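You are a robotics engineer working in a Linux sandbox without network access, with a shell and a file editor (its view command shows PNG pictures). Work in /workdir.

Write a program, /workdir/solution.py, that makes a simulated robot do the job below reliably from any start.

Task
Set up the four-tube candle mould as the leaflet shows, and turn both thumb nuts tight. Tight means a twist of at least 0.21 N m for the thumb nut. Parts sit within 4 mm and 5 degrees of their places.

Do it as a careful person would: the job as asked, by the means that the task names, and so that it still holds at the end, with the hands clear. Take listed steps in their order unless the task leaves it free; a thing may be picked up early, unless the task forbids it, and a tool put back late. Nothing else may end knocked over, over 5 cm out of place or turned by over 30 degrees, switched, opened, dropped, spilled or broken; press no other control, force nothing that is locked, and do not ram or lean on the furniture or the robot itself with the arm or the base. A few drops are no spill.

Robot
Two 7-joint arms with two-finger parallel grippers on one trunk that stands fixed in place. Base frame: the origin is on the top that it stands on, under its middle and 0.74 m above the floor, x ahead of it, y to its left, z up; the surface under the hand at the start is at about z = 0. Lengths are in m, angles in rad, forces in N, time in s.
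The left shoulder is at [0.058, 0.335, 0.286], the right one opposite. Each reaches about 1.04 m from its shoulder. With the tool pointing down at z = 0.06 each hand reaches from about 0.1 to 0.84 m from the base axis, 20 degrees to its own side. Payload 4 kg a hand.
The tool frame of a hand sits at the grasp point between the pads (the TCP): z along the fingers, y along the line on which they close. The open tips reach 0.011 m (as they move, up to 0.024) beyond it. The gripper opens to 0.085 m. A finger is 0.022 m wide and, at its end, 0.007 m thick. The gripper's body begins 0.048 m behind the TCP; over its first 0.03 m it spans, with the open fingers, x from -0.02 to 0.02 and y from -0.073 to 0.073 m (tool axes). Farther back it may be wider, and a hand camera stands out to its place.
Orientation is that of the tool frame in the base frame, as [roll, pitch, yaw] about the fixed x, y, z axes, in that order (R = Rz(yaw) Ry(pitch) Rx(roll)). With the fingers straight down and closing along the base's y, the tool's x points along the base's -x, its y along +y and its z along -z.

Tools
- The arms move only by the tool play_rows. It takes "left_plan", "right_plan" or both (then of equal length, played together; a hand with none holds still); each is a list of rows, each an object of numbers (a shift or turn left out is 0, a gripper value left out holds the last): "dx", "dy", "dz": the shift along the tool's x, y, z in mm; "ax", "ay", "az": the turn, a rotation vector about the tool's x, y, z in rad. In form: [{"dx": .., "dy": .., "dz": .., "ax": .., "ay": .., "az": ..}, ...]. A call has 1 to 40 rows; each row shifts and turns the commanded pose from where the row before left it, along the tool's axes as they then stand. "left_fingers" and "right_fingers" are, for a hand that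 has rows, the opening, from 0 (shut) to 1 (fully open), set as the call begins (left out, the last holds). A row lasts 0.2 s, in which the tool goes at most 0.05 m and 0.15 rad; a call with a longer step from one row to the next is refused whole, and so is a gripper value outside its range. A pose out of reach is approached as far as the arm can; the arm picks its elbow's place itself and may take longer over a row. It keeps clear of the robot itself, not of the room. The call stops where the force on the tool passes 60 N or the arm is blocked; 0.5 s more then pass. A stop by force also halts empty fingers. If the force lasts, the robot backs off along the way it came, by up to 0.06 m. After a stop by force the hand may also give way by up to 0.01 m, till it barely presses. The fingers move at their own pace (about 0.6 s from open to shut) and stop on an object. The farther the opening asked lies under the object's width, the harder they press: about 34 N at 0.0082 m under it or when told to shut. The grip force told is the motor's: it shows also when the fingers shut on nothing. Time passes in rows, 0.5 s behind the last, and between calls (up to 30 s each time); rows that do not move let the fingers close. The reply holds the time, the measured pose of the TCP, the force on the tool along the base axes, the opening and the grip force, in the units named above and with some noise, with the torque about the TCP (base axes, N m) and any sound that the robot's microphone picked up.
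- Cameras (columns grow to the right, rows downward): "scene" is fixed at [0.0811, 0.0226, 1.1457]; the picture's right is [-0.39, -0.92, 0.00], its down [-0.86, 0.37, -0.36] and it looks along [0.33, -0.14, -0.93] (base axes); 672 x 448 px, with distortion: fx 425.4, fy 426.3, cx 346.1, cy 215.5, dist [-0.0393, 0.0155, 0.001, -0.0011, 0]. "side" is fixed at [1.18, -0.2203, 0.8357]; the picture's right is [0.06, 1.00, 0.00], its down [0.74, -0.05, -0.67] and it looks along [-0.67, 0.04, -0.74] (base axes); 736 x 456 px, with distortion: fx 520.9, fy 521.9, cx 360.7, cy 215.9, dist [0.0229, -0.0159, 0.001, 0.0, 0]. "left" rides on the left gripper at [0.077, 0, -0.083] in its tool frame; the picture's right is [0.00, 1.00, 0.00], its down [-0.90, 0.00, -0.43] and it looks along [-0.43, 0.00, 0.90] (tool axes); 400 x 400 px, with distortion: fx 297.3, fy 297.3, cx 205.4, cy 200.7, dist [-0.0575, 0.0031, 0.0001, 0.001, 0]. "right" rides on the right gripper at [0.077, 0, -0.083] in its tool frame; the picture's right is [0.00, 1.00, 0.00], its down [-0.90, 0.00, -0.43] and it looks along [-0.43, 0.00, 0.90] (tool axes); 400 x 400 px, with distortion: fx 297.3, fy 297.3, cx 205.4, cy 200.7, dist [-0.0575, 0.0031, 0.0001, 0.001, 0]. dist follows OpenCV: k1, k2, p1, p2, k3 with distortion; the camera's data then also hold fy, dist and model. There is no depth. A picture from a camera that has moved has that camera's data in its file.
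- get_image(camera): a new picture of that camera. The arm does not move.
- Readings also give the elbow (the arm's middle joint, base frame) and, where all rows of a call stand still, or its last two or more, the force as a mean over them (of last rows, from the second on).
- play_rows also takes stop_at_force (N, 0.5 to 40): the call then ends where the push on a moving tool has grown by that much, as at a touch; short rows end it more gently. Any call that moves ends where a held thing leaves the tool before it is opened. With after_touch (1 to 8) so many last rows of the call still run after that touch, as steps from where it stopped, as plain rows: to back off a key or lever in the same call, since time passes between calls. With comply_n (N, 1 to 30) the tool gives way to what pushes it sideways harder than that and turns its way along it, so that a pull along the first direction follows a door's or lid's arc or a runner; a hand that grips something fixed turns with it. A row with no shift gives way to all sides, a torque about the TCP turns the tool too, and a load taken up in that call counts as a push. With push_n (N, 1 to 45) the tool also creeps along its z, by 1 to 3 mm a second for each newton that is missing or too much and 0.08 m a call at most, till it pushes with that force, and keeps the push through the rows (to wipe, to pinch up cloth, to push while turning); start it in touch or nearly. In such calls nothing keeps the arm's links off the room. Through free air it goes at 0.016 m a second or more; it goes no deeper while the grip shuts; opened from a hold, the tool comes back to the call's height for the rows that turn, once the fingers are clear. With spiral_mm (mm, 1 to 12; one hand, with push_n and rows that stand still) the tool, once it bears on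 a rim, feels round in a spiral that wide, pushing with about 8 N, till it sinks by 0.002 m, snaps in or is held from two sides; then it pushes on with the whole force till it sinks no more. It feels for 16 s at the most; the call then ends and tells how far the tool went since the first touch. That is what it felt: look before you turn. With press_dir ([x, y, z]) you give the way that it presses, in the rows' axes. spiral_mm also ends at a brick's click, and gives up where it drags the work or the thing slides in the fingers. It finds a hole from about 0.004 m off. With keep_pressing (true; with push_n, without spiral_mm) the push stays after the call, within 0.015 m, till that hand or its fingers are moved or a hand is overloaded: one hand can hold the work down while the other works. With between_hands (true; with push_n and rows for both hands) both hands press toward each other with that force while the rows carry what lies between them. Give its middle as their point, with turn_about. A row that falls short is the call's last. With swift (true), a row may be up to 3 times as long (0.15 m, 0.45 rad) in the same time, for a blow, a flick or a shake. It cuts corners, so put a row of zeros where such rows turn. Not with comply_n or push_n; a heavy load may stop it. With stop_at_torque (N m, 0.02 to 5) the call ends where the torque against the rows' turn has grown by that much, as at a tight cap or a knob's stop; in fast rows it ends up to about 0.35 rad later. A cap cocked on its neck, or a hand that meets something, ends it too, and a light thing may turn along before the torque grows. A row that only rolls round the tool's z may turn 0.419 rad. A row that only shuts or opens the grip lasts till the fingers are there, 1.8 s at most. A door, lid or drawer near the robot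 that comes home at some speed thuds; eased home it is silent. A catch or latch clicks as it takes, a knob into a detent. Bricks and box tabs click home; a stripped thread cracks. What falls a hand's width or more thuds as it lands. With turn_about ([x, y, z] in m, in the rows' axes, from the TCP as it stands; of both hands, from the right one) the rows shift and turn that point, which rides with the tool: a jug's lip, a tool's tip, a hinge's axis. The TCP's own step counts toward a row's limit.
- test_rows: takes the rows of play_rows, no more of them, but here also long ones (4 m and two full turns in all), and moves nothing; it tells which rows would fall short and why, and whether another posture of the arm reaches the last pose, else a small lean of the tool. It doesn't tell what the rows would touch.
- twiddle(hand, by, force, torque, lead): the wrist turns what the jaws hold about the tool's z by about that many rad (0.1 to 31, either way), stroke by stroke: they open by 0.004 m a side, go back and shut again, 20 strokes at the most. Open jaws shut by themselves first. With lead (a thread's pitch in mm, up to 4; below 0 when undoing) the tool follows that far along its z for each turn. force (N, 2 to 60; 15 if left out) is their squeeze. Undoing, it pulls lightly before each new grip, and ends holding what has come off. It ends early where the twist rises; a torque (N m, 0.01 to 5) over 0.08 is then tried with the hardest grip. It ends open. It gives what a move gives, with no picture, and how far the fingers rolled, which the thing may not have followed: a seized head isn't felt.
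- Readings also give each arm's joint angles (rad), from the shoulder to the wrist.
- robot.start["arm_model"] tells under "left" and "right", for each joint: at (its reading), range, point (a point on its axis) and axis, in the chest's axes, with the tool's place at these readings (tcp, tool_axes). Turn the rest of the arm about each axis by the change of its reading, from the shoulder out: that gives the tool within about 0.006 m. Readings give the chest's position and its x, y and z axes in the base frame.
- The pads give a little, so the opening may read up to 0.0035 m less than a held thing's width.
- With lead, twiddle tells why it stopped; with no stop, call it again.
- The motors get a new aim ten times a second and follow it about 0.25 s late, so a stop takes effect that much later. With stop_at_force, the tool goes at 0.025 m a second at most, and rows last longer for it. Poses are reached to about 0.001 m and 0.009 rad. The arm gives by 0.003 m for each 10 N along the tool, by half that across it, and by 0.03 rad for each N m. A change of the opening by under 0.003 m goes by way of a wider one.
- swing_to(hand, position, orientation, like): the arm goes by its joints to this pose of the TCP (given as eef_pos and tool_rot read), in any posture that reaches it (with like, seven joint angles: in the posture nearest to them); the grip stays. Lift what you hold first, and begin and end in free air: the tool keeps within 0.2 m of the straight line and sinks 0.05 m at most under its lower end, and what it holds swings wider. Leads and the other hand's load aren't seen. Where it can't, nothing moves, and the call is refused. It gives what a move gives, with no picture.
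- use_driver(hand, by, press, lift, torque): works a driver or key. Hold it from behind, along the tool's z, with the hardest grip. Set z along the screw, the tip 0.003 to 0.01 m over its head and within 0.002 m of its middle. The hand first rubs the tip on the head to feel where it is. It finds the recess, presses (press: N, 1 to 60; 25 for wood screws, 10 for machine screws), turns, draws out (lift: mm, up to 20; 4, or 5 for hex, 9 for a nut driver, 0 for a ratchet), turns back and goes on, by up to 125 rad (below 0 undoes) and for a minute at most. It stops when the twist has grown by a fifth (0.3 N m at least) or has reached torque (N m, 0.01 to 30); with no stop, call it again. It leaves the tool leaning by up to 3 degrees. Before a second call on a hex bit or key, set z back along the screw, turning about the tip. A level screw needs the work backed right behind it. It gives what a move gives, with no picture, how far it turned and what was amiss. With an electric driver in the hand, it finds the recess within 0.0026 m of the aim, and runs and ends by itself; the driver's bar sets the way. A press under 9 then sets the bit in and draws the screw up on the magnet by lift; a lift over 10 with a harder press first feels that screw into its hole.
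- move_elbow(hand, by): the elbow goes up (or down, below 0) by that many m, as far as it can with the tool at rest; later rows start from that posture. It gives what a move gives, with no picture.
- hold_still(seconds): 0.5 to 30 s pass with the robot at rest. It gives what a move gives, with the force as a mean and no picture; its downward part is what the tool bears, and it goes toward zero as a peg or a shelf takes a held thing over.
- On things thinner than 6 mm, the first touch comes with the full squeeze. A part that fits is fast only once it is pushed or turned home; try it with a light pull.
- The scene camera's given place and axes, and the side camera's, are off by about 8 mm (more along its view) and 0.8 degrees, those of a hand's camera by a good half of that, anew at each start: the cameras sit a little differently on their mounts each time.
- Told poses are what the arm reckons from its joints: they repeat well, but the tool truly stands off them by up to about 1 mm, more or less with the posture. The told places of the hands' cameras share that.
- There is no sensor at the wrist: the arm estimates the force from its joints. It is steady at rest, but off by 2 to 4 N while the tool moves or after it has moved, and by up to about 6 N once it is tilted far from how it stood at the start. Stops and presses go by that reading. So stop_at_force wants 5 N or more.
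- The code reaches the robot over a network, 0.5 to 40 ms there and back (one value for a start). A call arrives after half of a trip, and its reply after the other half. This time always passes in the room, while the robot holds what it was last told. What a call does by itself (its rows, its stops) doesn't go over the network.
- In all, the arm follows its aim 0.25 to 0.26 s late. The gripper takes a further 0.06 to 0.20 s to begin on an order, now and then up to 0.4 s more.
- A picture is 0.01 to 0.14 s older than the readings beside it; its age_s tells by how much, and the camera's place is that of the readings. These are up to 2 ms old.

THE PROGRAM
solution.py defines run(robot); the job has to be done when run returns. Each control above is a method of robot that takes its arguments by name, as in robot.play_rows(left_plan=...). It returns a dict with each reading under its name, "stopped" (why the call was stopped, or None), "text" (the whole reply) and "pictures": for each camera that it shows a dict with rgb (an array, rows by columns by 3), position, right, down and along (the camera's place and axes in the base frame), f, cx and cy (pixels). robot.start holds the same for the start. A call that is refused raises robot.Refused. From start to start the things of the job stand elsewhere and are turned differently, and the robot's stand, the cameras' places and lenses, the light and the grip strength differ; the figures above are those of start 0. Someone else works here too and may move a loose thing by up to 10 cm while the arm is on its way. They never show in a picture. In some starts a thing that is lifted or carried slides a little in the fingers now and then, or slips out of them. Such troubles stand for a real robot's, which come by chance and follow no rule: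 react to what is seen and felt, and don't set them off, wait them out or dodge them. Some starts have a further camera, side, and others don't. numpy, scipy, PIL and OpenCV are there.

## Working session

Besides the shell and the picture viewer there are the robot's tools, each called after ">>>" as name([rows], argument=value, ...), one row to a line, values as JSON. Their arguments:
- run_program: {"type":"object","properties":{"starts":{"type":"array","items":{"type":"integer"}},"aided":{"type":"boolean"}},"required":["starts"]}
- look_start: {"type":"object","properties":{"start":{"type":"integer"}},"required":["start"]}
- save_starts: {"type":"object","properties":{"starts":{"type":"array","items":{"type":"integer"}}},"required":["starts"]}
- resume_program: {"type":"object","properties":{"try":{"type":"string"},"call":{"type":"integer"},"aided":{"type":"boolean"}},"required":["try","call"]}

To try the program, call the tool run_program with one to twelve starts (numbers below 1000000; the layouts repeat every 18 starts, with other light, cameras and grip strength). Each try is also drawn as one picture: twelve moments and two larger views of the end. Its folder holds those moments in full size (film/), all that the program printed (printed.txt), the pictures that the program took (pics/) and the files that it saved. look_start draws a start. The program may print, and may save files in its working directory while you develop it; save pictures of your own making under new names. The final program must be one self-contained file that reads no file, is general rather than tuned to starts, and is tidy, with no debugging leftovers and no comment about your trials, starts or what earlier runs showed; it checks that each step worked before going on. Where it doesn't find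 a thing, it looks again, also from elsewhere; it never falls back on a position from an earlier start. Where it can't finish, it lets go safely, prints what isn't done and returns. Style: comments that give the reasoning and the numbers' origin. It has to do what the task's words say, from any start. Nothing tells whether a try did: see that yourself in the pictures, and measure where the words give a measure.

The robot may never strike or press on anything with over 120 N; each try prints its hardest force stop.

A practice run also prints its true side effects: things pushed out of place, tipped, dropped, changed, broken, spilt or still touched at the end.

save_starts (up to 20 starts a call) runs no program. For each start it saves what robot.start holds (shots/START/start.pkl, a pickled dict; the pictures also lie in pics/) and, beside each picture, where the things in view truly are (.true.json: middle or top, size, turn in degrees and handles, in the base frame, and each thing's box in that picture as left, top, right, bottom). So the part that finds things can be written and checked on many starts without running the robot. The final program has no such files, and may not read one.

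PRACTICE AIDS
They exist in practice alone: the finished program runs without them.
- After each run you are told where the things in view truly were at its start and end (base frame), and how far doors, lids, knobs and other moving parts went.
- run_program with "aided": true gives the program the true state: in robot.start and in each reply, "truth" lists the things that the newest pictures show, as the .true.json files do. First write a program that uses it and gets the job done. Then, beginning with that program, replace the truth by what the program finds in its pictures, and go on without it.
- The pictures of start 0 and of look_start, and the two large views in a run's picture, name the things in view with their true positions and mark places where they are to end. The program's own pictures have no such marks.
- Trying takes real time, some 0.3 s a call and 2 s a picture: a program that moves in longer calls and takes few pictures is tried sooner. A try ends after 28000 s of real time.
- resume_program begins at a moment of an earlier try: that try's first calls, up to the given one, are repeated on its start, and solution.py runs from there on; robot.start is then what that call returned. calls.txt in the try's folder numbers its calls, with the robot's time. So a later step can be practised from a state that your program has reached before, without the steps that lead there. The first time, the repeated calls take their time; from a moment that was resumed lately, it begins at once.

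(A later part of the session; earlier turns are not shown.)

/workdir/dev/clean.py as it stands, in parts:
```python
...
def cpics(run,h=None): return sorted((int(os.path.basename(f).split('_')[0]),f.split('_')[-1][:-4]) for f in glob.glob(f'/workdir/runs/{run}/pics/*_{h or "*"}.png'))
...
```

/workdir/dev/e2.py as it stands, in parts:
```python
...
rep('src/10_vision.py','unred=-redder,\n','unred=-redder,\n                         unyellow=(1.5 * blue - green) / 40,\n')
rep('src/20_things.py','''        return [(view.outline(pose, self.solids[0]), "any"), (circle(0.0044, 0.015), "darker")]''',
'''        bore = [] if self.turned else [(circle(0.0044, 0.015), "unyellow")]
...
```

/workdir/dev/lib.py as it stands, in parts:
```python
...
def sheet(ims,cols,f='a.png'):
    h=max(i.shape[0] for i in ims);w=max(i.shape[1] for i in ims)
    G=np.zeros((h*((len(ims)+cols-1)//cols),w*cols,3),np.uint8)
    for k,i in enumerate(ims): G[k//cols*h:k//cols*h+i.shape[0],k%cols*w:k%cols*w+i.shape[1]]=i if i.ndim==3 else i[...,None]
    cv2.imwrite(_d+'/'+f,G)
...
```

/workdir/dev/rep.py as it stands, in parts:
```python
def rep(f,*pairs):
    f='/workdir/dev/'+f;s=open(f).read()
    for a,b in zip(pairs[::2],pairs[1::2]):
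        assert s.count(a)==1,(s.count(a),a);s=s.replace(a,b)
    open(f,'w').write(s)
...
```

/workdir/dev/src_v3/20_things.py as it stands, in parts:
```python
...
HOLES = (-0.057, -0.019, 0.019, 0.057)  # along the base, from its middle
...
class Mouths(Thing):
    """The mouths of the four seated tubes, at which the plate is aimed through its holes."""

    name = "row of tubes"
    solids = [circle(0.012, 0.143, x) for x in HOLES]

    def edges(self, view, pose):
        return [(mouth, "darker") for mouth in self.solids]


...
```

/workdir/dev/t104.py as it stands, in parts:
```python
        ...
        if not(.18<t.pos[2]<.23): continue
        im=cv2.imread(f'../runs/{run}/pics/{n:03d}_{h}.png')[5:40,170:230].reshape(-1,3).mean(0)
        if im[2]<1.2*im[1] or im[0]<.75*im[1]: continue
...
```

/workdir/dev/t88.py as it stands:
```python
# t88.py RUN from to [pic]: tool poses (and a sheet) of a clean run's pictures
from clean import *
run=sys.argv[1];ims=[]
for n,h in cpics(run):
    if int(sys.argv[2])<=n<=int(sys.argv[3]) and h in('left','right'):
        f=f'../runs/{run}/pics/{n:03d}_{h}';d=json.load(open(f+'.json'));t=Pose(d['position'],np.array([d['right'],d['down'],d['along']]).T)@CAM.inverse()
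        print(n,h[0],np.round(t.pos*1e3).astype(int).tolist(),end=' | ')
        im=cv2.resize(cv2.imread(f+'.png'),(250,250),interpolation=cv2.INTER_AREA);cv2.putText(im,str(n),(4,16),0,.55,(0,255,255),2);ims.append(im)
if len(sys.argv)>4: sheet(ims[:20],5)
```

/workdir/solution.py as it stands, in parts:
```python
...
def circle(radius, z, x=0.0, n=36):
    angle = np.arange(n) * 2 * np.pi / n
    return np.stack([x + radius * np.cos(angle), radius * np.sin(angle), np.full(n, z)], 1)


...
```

```bash
cd /workdir/dev; python - <<'E'
from rep import rep
rep('src/20_things.py','''    solids = [circle(0.012, 0.143, x) for x in HOLES]
''','''    solids = [circle(0.012, 0.143, x) for x in HOLES]
    least = 0.3  # rims that mirror something dark score only about 0.45; a wrong place scores about 0.15
''')
E
awk 'length>120' src/*.py; cd /workdir; cat dev/src/*.py > solution.py; cp solution.py dev/final_v4.py; diff dev/final_v3.py solution.py; python -c "import solution"; grep -n -i -E "open\(|truth|debug|start [0-9]|trial|pickle|TODO" solution.py
```

```text
580a581
>     least = 0.3  # rims that mirror something dark score only about 0.45; a wrong place scores about 0.15
```

>>> run_program(starts=[612,613,614,615,616,617,618,619,620,621,622,623])

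```text
start 612: the program ran to its end; ended at 1377 s after 562 calls; force stops 0; side effects: none; picture: runs/044_start612/film.png
truly, at the start (base frame, m): mould base middle [0.501, 0.004, 0.082], turned 31.0 degrees; wick pin middle [0.762, -0.145, 0.083], turned 131.0 degrees; mould tube middle [0.827, -0.22, 0.069], turned 131.0 degrees; wick pin middle [0.712, -0.188, 0.083], turned 131.0 degrees; mould tube middle [0.777, -0.263, 0.069], turned 131.0 degrees; wick pin middle [0.662, -0.231, 0.083], turned 131.0 degrees; mould tube middle [0.727, -0.306, 0.069], turned 131.0 degrees; wick pin middle [0.612, -0.274, 0.083], turned 131.0 degrees; mould tube middle [0.677, -0.349, 0.069], turned 131.0 degrees; top plate middle [0.284, 0.18, 0.03], turned -144.0 degrees; spacer sleeve middle [0.206, 0.247, 0.068], turned 126.0 degrees; spacer sleeve middle [0.149, 0.206, 0.068], turned 126.0 degrees; thumb nut middle [0.33, 0.315, 0.017], turned 170.0 degrees; thumb nut middle [0.502, 0.174, 0.008], turned 146.0 degrees; mould leaflet middle [0.294, -0.239, 0.133], turned 143.0 degrees; tube board middle [0.726, -0.255, 0.012], turned 131.0 degrees
truly, at the end (base frame, m): mould base middle [0.502, 0.004, 0.082], turned 31.0 degrees; wick pin middle [0.518, 0.014, 0.081], turned 137.0 degrees; mould tube middle [0.518, 0.014, 0.083], turned 161.0 degrees; wick pin middle [0.485, -0.005, 0.081], turned -86.0 degrees; mould tube middle [0.485, -0.005, 0.083], turned -41.0 degrees; wick pin middle [0.453, -0.025, 0.081], turned -110.0 degrees; mould tube middle [0.453, -0.024, 0.083], turned -19.0 degrees; wick pin middle [0.551, 0.033, 0.081], turned -65.0 degrees; mould tube middle [0.551, 0.033, 0.083], turned 162.0 degrees; top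 plate middle [0.502, 0.004, 0.145], turned -149.0 degrees; spacer sleeve middle [0.603, 0.065, 0.077], turned -1.0 degrees; spacer sleeve middle [0.4, -0.056, 0.077], turned -137.0 degrees; thumb nut middle [0.603, 0.064, 0.149], turned 154.0 degrees; thumb nut middle [0.4, -0.056, 0.149], turned -51.0 degrees; tube board middle [0.726, -0.255, 0.012], turned 131.0 degrees; mould leaflet middle [0.294, -0.239, 0.133], turned 143.0 degrees
The mould is set up and both thumb nuts are tight.

start 613: the program ran to its end; ended at 1534 s after 681 calls; force stops 0; side effects: none; picture: runs/044_start613/film.png
truly, at the start (base frame, m): mould base middle [0.552, -0.086, 0.082], turned -119.0 degrees; wick pin middle [0.731, -0.129, 0.083], turned 143.0 degrees; mould tube middle [0.811, -0.189, 0.069], turned 143.0 degrees; wick pin middle [0.692, -0.182, 0.083], turned 143.0 degrees; mould tube middle [0.772, -0.242, 0.069], turned 143.0 degrees; wick pin middle [0.652, -0.235, 0.083], turned 143.0 degrees; mould tube middle [0.733, -0.295, 0.069], turned 143.0 degrees; wick pin middle [0.613, -0.288, 0.083], turned 143.0 degrees; mould tube middle [0.693, -0.348, 0.069], turned 143.0 degrees; top plate middle [0.361, 0.105, 0.03], turned -147.0 degrees; spacer sleeve middle [0.286, 0.175, 0.068], turned 123.0 degrees; spacer sleeve middle [0.227, 0.136, 0.068], turned 123.0 degrees; thumb nut middle [0.345, 0.254, 0.017], turned -131.0 degrees; thumb nut middle [0.207, 0.335, 0.008], turned -157.0 degrees; pan board middle [0.326, 0.159, 0.012], turned 123.0 degrees; stock carton middle [0.077, -0.789, 0.311], turned 136.0 degrees
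truly, at the end (base frame, m): mould base middle [0.552, -0.087, 0.082], turned -119.0 degrees; wick pin middle [0.524, -0.137, 0.081], turned -157.0 degrees; mould tube middle [0.523, -0.137, 0.083], turned 23.0 degrees; wick pin middle [0.58, -0.037, 0.081], turned 156.0 degrees; mould tube middle [0.58, -0.038, 0.083], turned -180.0 degrees; wick pin middle [0.561, -0.071, 0.081], turned 156.0 degrees; mould tube middle [0.561, -0.071, 0.083], turned -156.0 degrees; wick pin middle [0.542, -0.103, 0.081], turned -160.0 degrees; mould tube middle [0.542, -0.103, 0.083], turned -134.0 degrees; top plate middle [0.552, -0.087, 0.145], turned -119.0 degrees; spacer sleeve middle [0.495, -0.189, 0.077], turned 94.0 degrees; spacer sleeve middle [0.609, 0.016, 0.077], turned 86.0 degrees; thumb nut middle [0.494, -0.189, 0.149], turned -87.0 degrees; thumb nut middle [0.61, 0.016, 0.149], turned 95.0 degrees; tube board middle [0.72, -0.245, 0.012], turned 143.0 degrees
Looking again: the wick pin is not between the fingers.
Looking again: the spacer sleeve is not between the fingers.
Looking again: the thumb nut is not between the fingers.
The mould is set up and both thumb nuts are tight.

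start 614: the program ran to its end; ended at 1365 s after 593 calls; force stops 0; side effects: none; picture: runs/044_start614/film.png
truly, at the start (base frame, m): mould base middle [0.447, 0.003, 0.082], turned -136.0 degrees; wick pin middle [0.771, -0.138, 0.083], turned 135.0 degrees; mould tube middle [0.842, -0.208, 0.069], turned 135.0 degrees; wick pin middle [0.724, -0.184, 0.083], turned 135.0 degrees; mould tube middle [0.795, -0.255, 0.069], turned 135.0 degrees; wick pin middle [0.678, -0.231, 0.083], turned 135.0 degrees; mould tube middle [0.748, -0.302, 0.069], turned 135.0 degrees; wick pin middle [0.631, -0.278, 0.083], turned 135.0 degrees; mould tube middle [0.702, -0.348, 0.069], turned 135.0 degrees; top plate middle [0.297, 0.191, 0.03], turned -133.0 degrees; spacer sleeve middle [0.207, 0.241, 0.068], turned 137.0 degrees; spacer sleeve middle [0.159, 0.19, 0.068], turned 137.0 degrees; thumb nut middle [0.252, 0.021, 0.008], turned 173.0 degrees; thumb nut middle [0.499, 0.194, 0.008], turned -3.0 degrees; mould leaflet middle [0.215, -0.18, 0.133], turned 133.0 degrees; tube board middle [0.743, -0.25, 0.012], turned 135.0 degrees
truly, at the end (base frame, m): mould base middle [0.447, 0.003, 0.082], turned -136.0 degrees; wick pin middle [0.461, 0.015, 0.081], turned 155.0 degrees; mould tube middle [0.46, 0.015, 0.083], turned 156.0 degrees; wick pin middle [0.433, -0.011, 0.081], turned -91.0 degrees; mould tube middle [0.433, -0.012, 0.083], turned 179.0 degrees; wick pin middle [0.406, -0.037, 0.081], turned 67.0 degrees; mould tube middle [0.406, -0.037, 0.083], turned -159.0 degrees; wick pin middle [0.488, 0.042, 0.081], turned 179.0 degrees; mould tube middle [0.488, 0.041, 0.083], turned 156.0 degrees; top plate middle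 [0.447, 0.002, 0.145], turned -137.0 degrees; spacer sleeve middle [0.532, 0.084, 0.077], turned 169.0 degrees; spacer sleeve middle [0.361, -0.078, 0.077], turned -122.0 degrees; thumb nut middle [0.532, 0.084, 0.149], turned 47.0 degrees; thumb nut middle [0.362, -0.079, 0.149], turned 153.0 degrees; tube board middle [0.743, -0.25, 0.012], turned 135.0 degrees
Looking again: the wick pin is not between the fingers.
Looking again: the spacer sleeve is not between the fingers.
The mould is set up and both thumb nuts are tight.

start 615: the program ran to its end; ended at 1288 s after 564 calls; force stops 0; side effects: none; picture: runs/044_start615/film.png
truly, at the start (base frame, m): mould base middle [0.481, -0.025, 0.082], turned 48.0 degrees; wick pin middle [0.702, -0.112, 0.083], turned 150.0 degrees; mould tube middle [0.788, -0.162, 0.069], turned 150.0 degrees; wick pin middle [0.669, -0.169, 0.083], turned 150.0 degrees; mould tube middle [0.755, -0.219, 0.069], turned 150.0 degrees; wick pin middle [0.635, -0.226, 0.083], turned 150.0 degrees; mould tube middle [0.721, -0.276, 0.069], turned 150.0 degrees; wick pin middle [0.602, -0.282, 0.083], turned 150.0 degrees; mould tube middle [0.688, -0.333, 0.069], turned 150.0 degrees; top plate middle [0.299, 0.169, 0.03], turned -133.0 degrees; spacer sleeve middle [0.209, 0.22, 0.068], turned 137.0 degrees; spacer sleeve middle [0.161, 0.169, 0.068], turned 137.0 degrees; thumb nut middle [0.143, 0.249, 0.017], turned -139.0 degrees; thumb nut middle [0.41, 0.324, 0.008], turned 70.0 degrees; stock carton middle [0.077, -0.789, 0.311], turned 136.0 degrees; pan board middle [0.252, 0.214, 0.012], turned 137.0 degrees
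truly, at the end (base frame, m): mould base middle [0.482, -0.026, 0.082], turned 48.0 degrees; wick pin middle [0.469, -0.04, 0.081], turned 153.0 degrees; mould tube middle [0.469, -0.039, 0.083], turned -162.0 degrees; wick pin middle [0.444, -0.069, 0.081], turned 131.0 degrees; mould tube middle [0.444, -0.069, 0.083], turned -139.0 degrees; wick pin middle [0.52, 0.017, 0.081], turned -117.0 degrees; mould tube middle [0.519, 0.017, 0.083], turned -162.0 degrees; wick pin middle [0.494, -0.012, 0.081], turned 178.0 degrees; mould tube middle [0.494, -0.012, 0.083], turned -72.0 degrees; top plate middle [0.482, -0.025, 0.145], turned -132.0 degrees; spacer sleeve middle [0.404, -0.114, 0.077], turned -175.0 degrees; spacer sleeve middle [0.559, 0.063, 0.077], turned 5.0 degrees; thumb nut middle [0.56, 0.063, 0.149], turned 140.0 degrees; thumb nut middle [0.403, -0.114, 0.149], turned -124.0 degrees; tube board middle [0.704, -0.228, 0.012], turned 150.0 degrees; mould leaflet middle [0.294, -0.245, 0.133], turned 140.0 degrees
The mould is set up and both thumb nuts are tight.

start 616: the program ran to its end; ended at 1364 s after 601 calls; force stops 0; side effects: none; picture: runs/044_start616/film.png
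truly, at the start (base frame, m): mould base middle [0.402, -0.057, 0.082], turned -41.0 degrees; wick pin middle [0.76, -0.132, 0.083], turned 137.0 degrees; mould tube middle [0.833, -0.2, 0.069], turned 137.0 degrees; wick pin middle [0.715, -0.18, 0.083], turned 137.0 degrees; mould tube middle [0.788, -0.248, 0.069], turned 137.0 degrees; wick pin middle [0.67, -0.228, 0.083], turned 137.0 degrees; mould tube middle [0.743, -0.296, 0.069], turned 137.0 degrees; wick pin middle [0.625, -0.277, 0.083], turned 137.0 degrees; mould tube middle [0.698, -0.345, 0.069], turned 137.0 degrees; top plate middle [0.332, 0.189, 0.03], turned -134.0 degrees; spacer sleeve middle [0.243, 0.24, 0.068], turned 136.0 degrees; spacer sleeve middle [0.194, 0.19, 0.068], turned 136.0 degrees; thumb nut middle [0.252, 0.362, 0.017], turned -144.0 degrees; thumb nut middle [0.233, 0.17, 0.017], turned -56.0 degrees; stock carton middle [0.077, -0.789, 0.311], turned 136.0 degrees; pan board middle [0.285, 0.234, 0.012], turned 136.0 degrees
truly, at the end (base frame, m): mould base middle [0.402, -0.057, 0.082], turned -41.0 degrees; wick pin middle [0.445, -0.095, 0.081], turned 71.0 degrees; mould tube middle [0.444, -0.094, 0.083], turned -85.0 degrees; wick pin middle [0.416, -0.069, 0.081], turned 95.0 degrees; mould tube middle [0.416, -0.069, 0.083], turned 95.0 degrees; wick pin middle [0.388, -0.044, 0.081], turned 95.0 degrees; mould tube middle [0.388, -0.045, 0.083], turned 118.0 degrees; wick pin middle [0.359, -0.019, 0.081], turned -85.0 degrees; mould tube middle [0.359, -0.019, 0.083], turned -62.0 degrees; top plate middle [0.402, -0.056, 0.145], turned 139.0 degrees; spacer sleeve middle [0.313, 0.021, 0.077], turned -153.0 degrees; spacer sleeve middle [0.491,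 -0.135, 0.077], turned 27.0 degrees; thumb nut middle [0.314, 0.021, 0.149], turned -99.0 degrees; thumb nut middle [0.491, -0.135, 0.149], turned 178.0 degrees; tube board middle [0.736, -0.245, 0.012], turned 137.0 degrees
The mould is set up and both thumb nuts are tight.

start 617: the program ran to its end; ended at 1283 s after 553 calls; force stops 0; side effects: none; picture: runs/044_start617/film.png
truly, at the start (base frame, m): mould base middle [0.475, -0.006, 0.082], turned 89.0 degrees; wick pin middle [0.73, -0.1, 0.083], turned 140.0 degrees; mould tube middle [0.807, -0.164, 0.069], turned 140.0 degrees; wick pin middle [0.688, -0.151, 0.083], turned 140.0 degrees; mould tube middle [0.765, -0.215, 0.069], turned 140.0 degrees; wick pin middle [0.646, -0.202, 0.083], turned 140.0 degrees; mould tube middle [0.722, -0.266, 0.069], turned 140.0 degrees; wick pin middle [0.603, -0.252, 0.083], turned 140.0 degrees; mould tube middle [0.68, -0.316, 0.069], turned 140.0 degrees; top plate middle [0.307, 0.146, 0.03], turned -135.0 degrees; spacer sleeve middle [0.219, 0.199, 0.068], turned 135.0 degrees; spacer sleeve middle [0.17, 0.15, 0.068], turned 135.0 degrees; thumb nut middle [0.244, 0.329, 0.017], turned 99.0 degrees; thumb nut middle [0.296, 0.076, 0.017], turned -4.0 degrees; stock carton middle [0.077, -0.789, 0.311], turned 136.0 degrees; pan board middle [0.262, 0.192, 0.012], turned 135.0 degrees
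truly, at the end (base frame, m): mould base middle [0.474, -0.006, 0.082], turned 89.0 degrees; wick pin middle [0.474, -0.025, 0.081], turned -87.0 degrees; mould tube middle [0.474, -0.025, 0.083], turned 49.0 degrees; wick pin middle [0.476, 0.051, 0.081], turned -177.0 degrees; mould tube middle [0.476, 0.05, 0.083], turned -154.0 degrees; wick pin middle [0.475, 0.013, 0.081], turned -177.0 degrees; mould tube middle [0.475, 0.012, 0.083], turned -155.0 degrees; wick pin middle [0.473, -0.063, 0.081], turned 116.0 degrees; mould tube middle [0.473, -0.063, 0.083], turned 72.0 degrees; top plate middle [0.475, -0.006, 0.145], turned -91.0 degrees; spacer sleeve middle [0.473, -0.124, 0.077], turned 111.0 degrees; spacer sleeve middle [0.476, 0.112, 0.077], turned 21.0 degrees; thumb nut middle [0.476, 0.112, 0.149], turned 42.0 degrees; thumb nut middle [0.472, -0.124, 0.149], turned -77.0 degrees; tube board middle [0.713, -0.215, 0.012], turned 140.0 degrees
The mould is set up and both thumb nuts are tight.

start 618: the program ran to its end; ended at 1351 s after 575 calls; force stops 0; side effects: none; picture: runs/044_start618/film.png
truly, at the start (base frame, m): mould base middle [0.438, 0.0, 0.082], turned -131.0 degrees; wick pin middle [0.699, -0.094, 0.083], turned 143.0 degrees; mould tube middle [0.778, -0.155, 0.069], turned 143.0 degrees; wick pin middle [0.659, -0.147, 0.083], turned 143.0 degrees; mould tube middle [0.738, -0.207, 0.069], turned 143.0 degrees; wick pin middle [0.619, -0.199, 0.083], turned 143.0 degrees; mould tube middle [0.698, -0.26, 0.069], turned 143.0 degrees; wick pin middle [0.579, -0.251, 0.083], turned 143.0 degrees; mould tube middle [0.658, -0.312, 0.069], turned 143.0 degrees; top plate middle [0.241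, 0.156, 0.03], turned -138.0 degrees; spacer sleeve middle [0.155, 0.214, 0.068], turned 132.0 degrees; spacer sleeve middle [0.103, 0.167, 0.068], turned 132.0 degrees; thumb nut middle [0.353, 0.126, 0.008], turned 63.0 degrees; thumb nut middle [0.261, -0.005, 0.008], turned 133.0 degrees; mould leaflet middle [0.293, -0.246, 0.133], turned 141.0 degrees; tube board middle [0.686, -0.209, 0.012], turned 143.0 degrees
truly, at the end (base frame, m): mould base middle [0.438, 0.0, 0.082], turned -131.0 degrees; wick pin middle [0.426, -0.015, 0.081], turned -78.0 degrees; mould tube middle [0.426, -0.015, 0.083], turned 170.0 degrees; wick pin middle [0.4, -0.043, 0.081], turned 37.0 degrees; mould tube middle [0.4, -0.043, 0.083], turned 169.0 degrees; wick pin middle [0.475, 0.043, 0.081], turned -170.0 degrees; mould tube middle [0.474, 0.043, 0.083], turned -168.0 degrees; wick pin middle [0.45, 0.014, 0.081], turned -31.0 degrees; mould tube middle [0.45, 0.014, 0.083], turned -146.0 degrees; top plate middle [0.438, 0.0, 0.145], turned -131.0 degrees; spacer sleeve middle [0.515, 0.09, 0.077], turned 69.0 degrees; spacer sleeve middle [0.361, -0.089, 0.077], turned -130.0 degrees; thumb nut middle [0.361, -0.089, 0.149], turned -56.0 degrees; thumb nut middle [0.515, 0.09, 0.149], turned 136.0 degrees; tube board middle [0.686, -0.209, 0.012], turned 143.0 degrees; mould leaflet middle [0.293, -0.246, 0.133], turned 141.0 degrees
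The mould is set up and both thumb nuts are tight.

start 619: the program ran to its end; ended at 1765 s after 730 calls; force stops 0; side effects: none; picture: runs/044_start619/film.png
truly, at the start (base frame, m): mould base middle [0.427, -0.09, 0.082], turned -54.0 degrees; wick pin middle [0.74, -0.136, 0.083], turned 145.0 degrees; mould tube middle [0.822, -0.194, 0.069], turned 145.0 degrees; wick pin middle [0.702, -0.19, 0.083], turned 145.0 degrees; mould tube middle [0.784, -0.248, 0.069], turned 145.0 degrees; wick pin middle [0.664, -0.244, 0.083], turned 145.0 degrees; mould tube middle [0.746, -0.302, 0.069], turned 145.0 degrees; wick pin middle [0.626, -0.298, 0.083], turned 145.0 degrees; mould tube middle [0.708, -0.356, 0.069], turned 145.0 degrees; top plate middle [0.311, 0.213, 0.03], turned -128.0 degrees; spacer sleeve middle [0.217, 0.255, 0.068], turned 142.0 degrees; spacer sleeve middle [0.173, 0.2, 0.068], turned 142.0 degrees; thumb nut middle [0.174, 0.316, 0.017], turned 106.0 degrees; thumb nut middle [0.32, 0.06, 0.008], turned 86.0 degrees; stock carton middle [0.077, -0.789, 0.311], turned 136.0 degrees; pan board middle [0.26, 0.253, 0.012], turned 142.0 degrees
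truly, at the end (base frame, m): mould base middle [0.427, -0.09, 0.082], turned -54.0 degrees; wick pin middle [0.461, -0.136, 0.081], turned 51.0 degrees; mould tube middle [0.46, -0.137, 0.083], turned -67.0 degrees; wick pin middle [0.438, -0.106, 0.081], turned -49.0 degrees; mould tube middle [0.438, -0.106, 0.083], turned 91.0 degrees; wick pin middle [0.394, -0.044, 0.081], turned 89.0 degrees; mould tube middle [0.393, -0.044, 0.083], turned 113.0 degrees; wick pin middle [0.416, -0.075, 0.081], turned -106.0 degrees; mould tube middle [0.416, -0.075, 0.083], turned 113.0 degrees; top plate middle [0.427, -0.09, 0.145], turned 126.0 degrees; spacer sleeve middle [0.358, 0.006, 0.077], turned -116.0 degrees; spacer sleeve middle [0.496, -0.186, 0.077], turned 172.0 degrees; thumb nut middle [0.496, -0.186, 0.149], turned -173.0 degrees; thumb nut middle [0.358, 0.005, 0.149], turned 13.0 degrees; tube board middle [0.732, -0.252, 0.012], turned 145.0 degrees
Looking again: the wick pin is not between the fingers.
Looking again: the thumb nut is not between the fingers.
The mould is set up and both thumb nuts are tight.

start 620: the program ran to its end; ended at 1796 s after 879 calls; force stops 0; side effects: none; picture: runs/044_start620/film.png
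truly, at the start (base frame, m): mould base middle [0.547, 0.044, 0.082], turned 133.0 degrees; wick pin middle [0.74, -0.127, 0.083], turned 129.0 degrees; mould tube middle [0.802, -0.206, 0.069], turned 129.0 degrees; wick pin middle [0.688, -0.169, 0.083], turned 129.0 degrees; mould tube middle [0.751, -0.247, 0.069], turned 129.0 degrees; wick pin middle [0.637, -0.21, 0.083], turned 129.0 degrees; mould tube middle [0.699, -0.288, 0.069], turned 129.0 degrees; wick pin middle [0.585, -0.251, 0.083], turned 129.0 degrees; mould tube middle [0.648, -0.329, 0.069], turned 129.0 degrees; top plate middle [0.326, 0.171, 0.03], turned -142.0 degrees; spacer sleeve middle [0.245, 0.235, 0.068], turned 128.0 degrees; spacer sleeve middle [0.19, 0.192, 0.068], turned 128.0 degrees; thumb nut middle [0.392, -0.066, 0.008], turned 45.0 degrees; thumb nut middle [0.086, 0.183, 0.008], turned 27.0 degrees; mould leaflet middle [0.258, -0.221, 0.133], turned 137.0 degrees; pan board middle [0.286, 0.223, 0.012], turned 128.0 degrees
truly, at the end (base frame, m): mould base middle [0.547, 0.044, 0.082], turned 133.0 degrees; wick pin middle [0.533, 0.058, 0.081], turned 173.0 degrees; mould tube middle [0.585, 0.003, 0.083], turned -117.0 degrees; wick pin middle [0.507, 0.086, 0.081], turned -164.0 degrees; mould tube middle [0.507, 0.086, 0.083], turned -121.0 degrees; wick pin middle [0.559, 0.03, 0.081], turned 123.0 degrees; mould tube middle [0.534, 0.058, 0.083], turned -94.0 degrees; wick pin middle [0.585, 0.002, 0.081], turned -24.0 degrees; mould tube middle [0.558, 0.03, 0.083], turned -99.0 degrees; top plate middle [0.546, 0.044, 0.145], turned 132.0 degrees; spacer sleeve middle [0.626, -0.043, 0.077], turned 128.0 degrees; spacer sleeve middle [0.466, 0.13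, 0.077], turned -114.0 degrees; thumb nut middle [0.626, -0.043, 0.149], turned 65.0 degrees; thumb nut middle [0.467, 0.131, 0.149], turned -24.0 degrees; tube board middle [0.7, -0.236, 0.012], turned 129.0 degrees
Looking again: the wick pin is not between the fingers.
Looking again: the spacer sleeve does not sit in its place.
Looking again: the spacer sleeve does not go into its place.
The mould is set up and both thumb nuts are tight.

start 621: the program ran to its end; ended at 1542 s after 637 calls; force stops 0; side effects: none; picture: runs/044_start621/film.png
truly, at the start (base frame, m): mould base middle [0.464, -0.077, 0.082], turned 141.0 degrees; wick pin middle [0.747, -0.157, 0.083], turned 140.0 degrees; mould tube middle [0.824, -0.221, 0.069], turned 140.0 degrees; wick pin middle [0.705, -0.208, 0.083], turned 140.0 degrees; mould tube middle [0.782, -0.272, 0.069], turned 140.0 degrees; wick pin middle [0.663, -0.259, 0.083], turned 140.0 degrees; mould tube middle [0.741, -0.323, 0.069], turned 140.0 degrees; wick pin middle [0.621, -0.31, 0.083], turned 140.0 degrees; mould tube middle [0.699, -0.374, 0.069], turned 140.0 degrees; top plate middle [0.292, 0.189, 0.03], turned -142.0 degrees; spacer sleeve middle [0.21, 0.253, 0.068], turned 128.0 degrees; spacer sleeve middle [0.155, 0.21, 0.068], turned 128.0 degrees; thumb nut middle [0.354, 0.079, 0.008], turned -1.0 degrees; thumb nut middle [0.579, 0.127, 0.008], turned 90.0 degrees; mould leaflet middle [0.258, -0.213, 0.133], turned 136.0 degrees; pan board middle [0.252, 0.241, 0.012], turned 128.0 degrees
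truly, at the end (base frame, m): mould base middle [0.464, -0.077, 0.082], turned 141.0 degrees; wick pin middle [0.507, -0.113, 0.081], turned 78.0 degrees; mould tube middle [0.507, -0.113, 0.083], turned 96.0 degrees; wick pin middle [0.45, -0.065, 0.081], turned 98.0 degrees; mould tube middle [0.45, -0.065, 0.083], turned 101.0 degrees; wick pin middle [0.419, -0.041, 0.081], turned 77.0 degrees; mould tube middle [0.419, -0.04, 0.083], turned 101.0 degrees; wick pin middle [0.478, -0.088, 0.081], turned -55.0 degrees; mould tube middle [0.477, -0.088, 0.083], turned 124.0 degrees; top plate middle [0.463, -0.077, 0.145], turned 141.0 degrees; spacer sleeve middle [0.555, -0.152, 0.077], turned -159.0 degrees; spacer sleeve middle [0.372, -0.002, 0.077], turned -118.0 degrees; thumb nut middle [0.555, -0.152, 0.149], turned -85.0 degrees; thumb nut middle [0.372, -0.002, 0.149], turned -174.0 degrees; tube board middle [0.731, -0.272, 0.012], turned 140.0 degrees
Looking again: the thumb nut is not between the fingers.
The mould is set up and both thumb nuts are tight.

start 622: the program ran to its end; ended at 1527 s after 670 calls; force stops 0; side effects: none; picture: runs/044_start622/film.png
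truly, at the start (base frame, m): mould base middle [0.406, 0.033, 0.082], turned 35.0 degrees; wick pin middle [0.732, -0.129, 0.083], turned 136.0 degrees; mould tube middle [0.804, -0.198, 0.069], turned 136.0 degrees; wick pin middle [0.687, -0.177, 0.083], turned 136.0 degrees; mould tube middle [0.759, -0.246, 0.069], turned 136.0 degrees; wick pin middle [0.641, -0.224, 0.083], turned 136.0 degrees; mould tube middle [0.713, -0.294, 0.069], turned 136.0 degrees; wick pin middle [0.595, -0.272, 0.083], turned 136.0 degrees; mould tube middle [0.667, -0.341, 0.069], turned 136.0 degrees; top plate middle [0.28, 0.168, 0.03], turned -140.0 degrees; spacer sleeve middle [0.197, 0.228, 0.068], turned 130.0 degrees; spacer sleeve middle [0.143, 0.183, 0.068], turned 130.0 degrees; thumb nut middle [0.22, 0.308, 0.017], turned 79.0 degrees; thumb nut middle [0.156, 0.291, 0.017], turned 68.0 degrees; pan board middle [0.238, 0.218, 0.012], turned 130.0 degrees; stock carton middle [0.077, -0.789, 0.311], turned 136.0 degrees
truly, at the end (base frame, m): mould base middle [0.406, 0.033, 0.082], turned 35.0 degrees; wick pin middle [0.421, 0.043, 0.081], turned 148.0 degrees; mould tube middle [0.421, 0.043, 0.083], turned 171.0 degrees; wick pin middle [0.39, 0.022, 0.081], turned -99.0 degrees; mould tube middle [0.39, 0.023, 0.083], turned -31.0 degrees; wick pin middle [0.359, 0.0, 0.081], turned -44.0 degrees; mould tube middle [0.358, -0.001, 0.083], turned 14.0 degrees; wick pin middle [0.453, 0.065, 0.081], turned -166.0 degrees; mould tube middle [0.453, 0.065, 0.083], turned -143.0 degrees; top plate middle [0.406, 0.033, 0.145], turned -145.0 degrees; spacer sleeve middle [0.502, 0.1, 0.077], turned -128.0 degrees; spacer sleeve middle [0.309, -0.035, 0.077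], turned -104.0 degrees; thumb nut middle [0.31, -0.036, 0.149], turned 126.0 degrees; thumb nut middle [0.502, 0.101, 0.149], turned 17.0 degrees; tube board middle [0.707, -0.242, 0.012], turned 136.0 degrees
Looking again: the wick pin is not between the fingers.
Looking again: the tube is not where it was seen.
Looking again: it is not clear how the thumb nut lies.
The mould is set up and both thumb nuts are tight.

start 623: the program ran to its end; ended at 1299 s after 565 calls; force stops 0; side effects: none; picture: runs/044_start623/film.png
truly, at the start (base frame, m): mould base middle [0.5, -0.032, 0.082], turned 76.0 degrees; wick pin middle [0.756, -0.13, 0.083], turned 131.0 degrees; mould tube middle [0.822, -0.205, 0.069], turned 131.0 degrees; wick pin middle [0.706, -0.174, 0.083], turned 131.0 degrees; mould tube middle [0.772, -0.249, 0.069], turned 131.0 degrees; wick pin middle [0.657, -0.217, 0.083], turned 131.0 degrees; mould tube middle [0.723, -0.292, 0.069], turned 131.0 degrees; wick pin middle [0.607, -0.261, 0.083], turned 131.0 degrees; mould tube middle [0.673, -0.336, 0.069], turned 131.0 degrees; top plate middle [0.311, 0.177, 0.03], turned -135.0 degrees; spacer sleeve middle [0.223, 0.23, 0.068], turned 135.0 degrees; spacer sleeve middle [0.173, 0.18, 0.068], turned 135.0 degrees; thumb nut middle [0.189, 0.389, 0.008], turned -29.0 degrees; thumb nut middle [0.498, 0.18, 0.008], turned 143.0 degrees; mould leaflet middle [0.281, -0.249, 0.133], turned 127.0 degrees; tube board middle [0.721, -0.24, 0.012], turned 131.0 degrees
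truly, at the end (base frame, m): mould base middle [0.499, -0.032, 0.082], turned 76.0 degrees; wick pin middle [0.485, -0.087, 0.081], turned 50.0 degrees; mould tube middle [0.485, -0.088, 0.083], turned 27.0 degrees; wick pin middle [0.504, -0.013, 0.081], turned -175.0 degrees; mould tube middle [0.504, -0.013, 0.083], turned -175.0 degrees; wick pin middle [0.513, 0.023, 0.081], turned -174.0 degrees; mould tube middle [0.512, 0.023, 0.083], turned -153.0 degrees; wick pin middle [0.494, -0.05, 0.081], turned -176.0 degrees; mould tube middle [0.494, -0.05, 0.083], turned -153.0 degrees; top plate middle [0.499, -0.032, 0.145], turned -104.0 degrees; spacer sleeve middle [0.471, -0.146, 0.077], turned -172.0 degrees; spacer sleeve middle [0.528, 0.082, 0.077], turned 120.0 degrees; thumb nut middle [0.528, 0.083, 0.149], turned -136.0 degrees; thumb nut middle [0.47, -0.146, 0.149], turned -7.0 degrees; tube board middle [0.721, -0.24, 0.012], turned 131.0 degrees; mould leaflet middle [0.281, -0.249, 0.133], turned 127.0 degrees
Looking again: the spacer sleeve is not between the fingers.
The mould is set up and both thumb nuts are tight.
```

```bash
cd /workdir/dev; export OMP_NUM_THREADS=1; python - <<'E'
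from clean import *
ims=[]
for s in range(612,624):
    run=f'044_start{s}';n,h=cpics(run)[-2];im=cv2.resize(cv2.imread(f'../runs/{run}/pics/{n:03d}_{h}.png'),(320,320),interpolation=cv2.INTER_AREA);cv2.putText(im,str(s),(4,16),0,.55,(0,255,255),2);ims.append(im)
sheet(ims,4)
E
cp a.png ends.png; for s in $(seq 612 623); do echo -n "$s: "; awk '{d=$2-t; t=$2} /twiddle/{printf "%d ", d}' ../runs/044_start$s/calls.txt; echo; done; python t88.py 044_start620 380 700; echo; echo; python t88.py 044_start622 200 330
```

```text
612: 63 61 43 61 63 41 12 12 
613: 62 62 43 61 62 41 39 12 12 
614: 61 61 33 61 61 42 11 11 
615: 62 62 33 61 61 33 11 11 
616: 61 63 32 61 61 32 12 12 
617: 61 62 32 61 61 33 12 11 
618: 61 63 32 61 61 32 12 11 
619: 63 62 33 61 63 63 10 9 13 10 27 22 13 
620: 61 61 43 62 62 65 11 12 
621: 62 61 42 62 63 54 11 28 11 
622: 64 63 33 62 60 34 12 11 
623: 62 61 34 62 61 32 11 12 
381 r [563, 61, 357] | 383 r [558, -44, 346] | 385 r [331, 117, 346] | 387 r [457, 143, 353] | 389 r [453, 14, 346] | 391 r [403, -58, 348] | 393 r [529, -83, 336] | 395 r [478, -200, 348] | 398 r [578, 139, 346] | 400 r [520, 0, 312] | 402 r [671, 9, 346] | 404 r [594, -77, 346] | 406 r [555, -174, 341] | 408 r [643, -229, 347] | 410 r [100, 111, 349] | 412 r [204, 187, 346] | 414 r [254, 68, 349] | 417 r [285, 253, 317] | 419 r [399, 301, 356] | 421 r [454, 234, 340] | 423 r [454, -304, 348] | 425 r [572, -401, 322] | 427 r [432, -463, 349] | 429 r [623, -296, 346] | 431 r [684, -382, 358] | 433 r [610, -456, 346] | 436 r [798, -206, 221] | 438 r [799, -204, 171] | 446 r [780, -209, 301] | 449 r [585, 1, 307] | 452 r [584, 1, 158] | 459 r [482, 65, 346] | 462 r [584, 39, 357] | 464 r [575, -66, 346] | 467 r [243, 234, 221] | 469 r [244, 234, 168] | 476 r [244, 235, 301] | 478 r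 [623, -43, 300] | 481 r [624, -41, 277] | 489 r [505, 47, 346] | 491 r [605, 15, 358] | 493 r [591, -88, 346] | 496 r [549, 9, 345] | 498 r [526, -92, 340] | 500 r [621, -133, 345] | 502 r [460, 83, 345] | 504 r [563, 61, 357] | 506 r [559, -44, 347] | 508 r [504, 47, 346] | 510 r [604, 15, 357] | 512 r [590, -88, 347] | 514 r [460, 83, 346] | 517 r [562, 61, 358] | 519 r [558, -44, 346] | 521 r [460, 83, 346] | 523 r [562, 61, 358] | 525 r [558, -44, 346] | 527 r [503, 47, 346] | 529 r [603, 15, 357] | 531 r [589, -89, 347] | 533 r [461, 83, 347] | 535 r [563, 61, 357] | 537 r [559, -43, 346] | 540 r [185, 191, 220] | 542 r [187, 191, 165] | 550 r [188, 191, 301] | 552 r [624, -43, 302] | 555 r [623, -42, 280] | 559 r [624, -43, 254] | 581 r [624, -43, 255] | 615 r [492, -113, 304] | 623 r [415, -60, 346] | 625 r [571, -70, 346] | 628 r [518, -188, 349] | 630 r [460, 83, 346] | 632 r [564, 61, 358] | 634 r [559, -43, 346] | 636 r [504, 47, 346] | 638 r [604, 15, 358] | 640 r [589, -89, 347] | 642 r [460, 83, 346] | 644 r [563, 61, 358] | 646 r [558, -43, 347] | 648 r [460, 83, 347] | 650 r [562, 60, 358] | 652 r [557, -44, 346] | 657 l [488, -106, 221] | 659 l [491, -110, 152] | 667 l [491, -109, 300] | 669 l [460, 135, 301] | 672 l [464, 132, 277] | 679 l [506, 179, 346] | 681 l [557, 60, 353] | 683 l [429, 38, 346] | 688 l [344, 292, 348] | 690 l [432, 167, 321] | 692 l [279, 146, 348] | 694 l [678, -97, 331] | 696 l [529, -73, 290] | 699 l [553, -195, 318] | 

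202 r [422, 36, 322] | 206 r [422, 35, 154] | 214 r [325, 62, 346] | 216 r [453, 79, 353] | 218 r [441, -50, 346] | 221 r [709, -290, 221] | 223 r [709, -288, 164] | 231 r [708, -289, 298] | 233 r [365, 1, 299] | 237 r [364, 0, 155] | 244 r [316, 63, 349] | 247 r [444, 82, 346] | 249 r [434, -47, 349] | 252 r [755, -246, 221] | 254 r [755, -246, 163] | 261 r [752, -247, 300] | 264 r [394, 22, 300] | 267 r [394, 23, 150] | 275 r [310, 51, 346] | 277 r [460, 93, 346] | 279 r [426, -60, 346] | 282 r [664, -340, 220] | 284 r [665, -340, 163] | 291 r [663, -340, 301] | 294 r [451, 62, 301] | 297 r [450, 62, 148] | 304 r [341, 73, 346] | 306 r [468, 90, 353] | 308 r [455, -38, 346] | 314 r [122, 131, 318] | 316 r [235, 232, 358] | 318 r [301, 176, 346] | 320 r [216, 135, 346] | 322 r [334, 187, 353] | 324 r [356, 60, 346] | 328 r [314, 143, 219] | 330 r [314, 142, 59] | 
```

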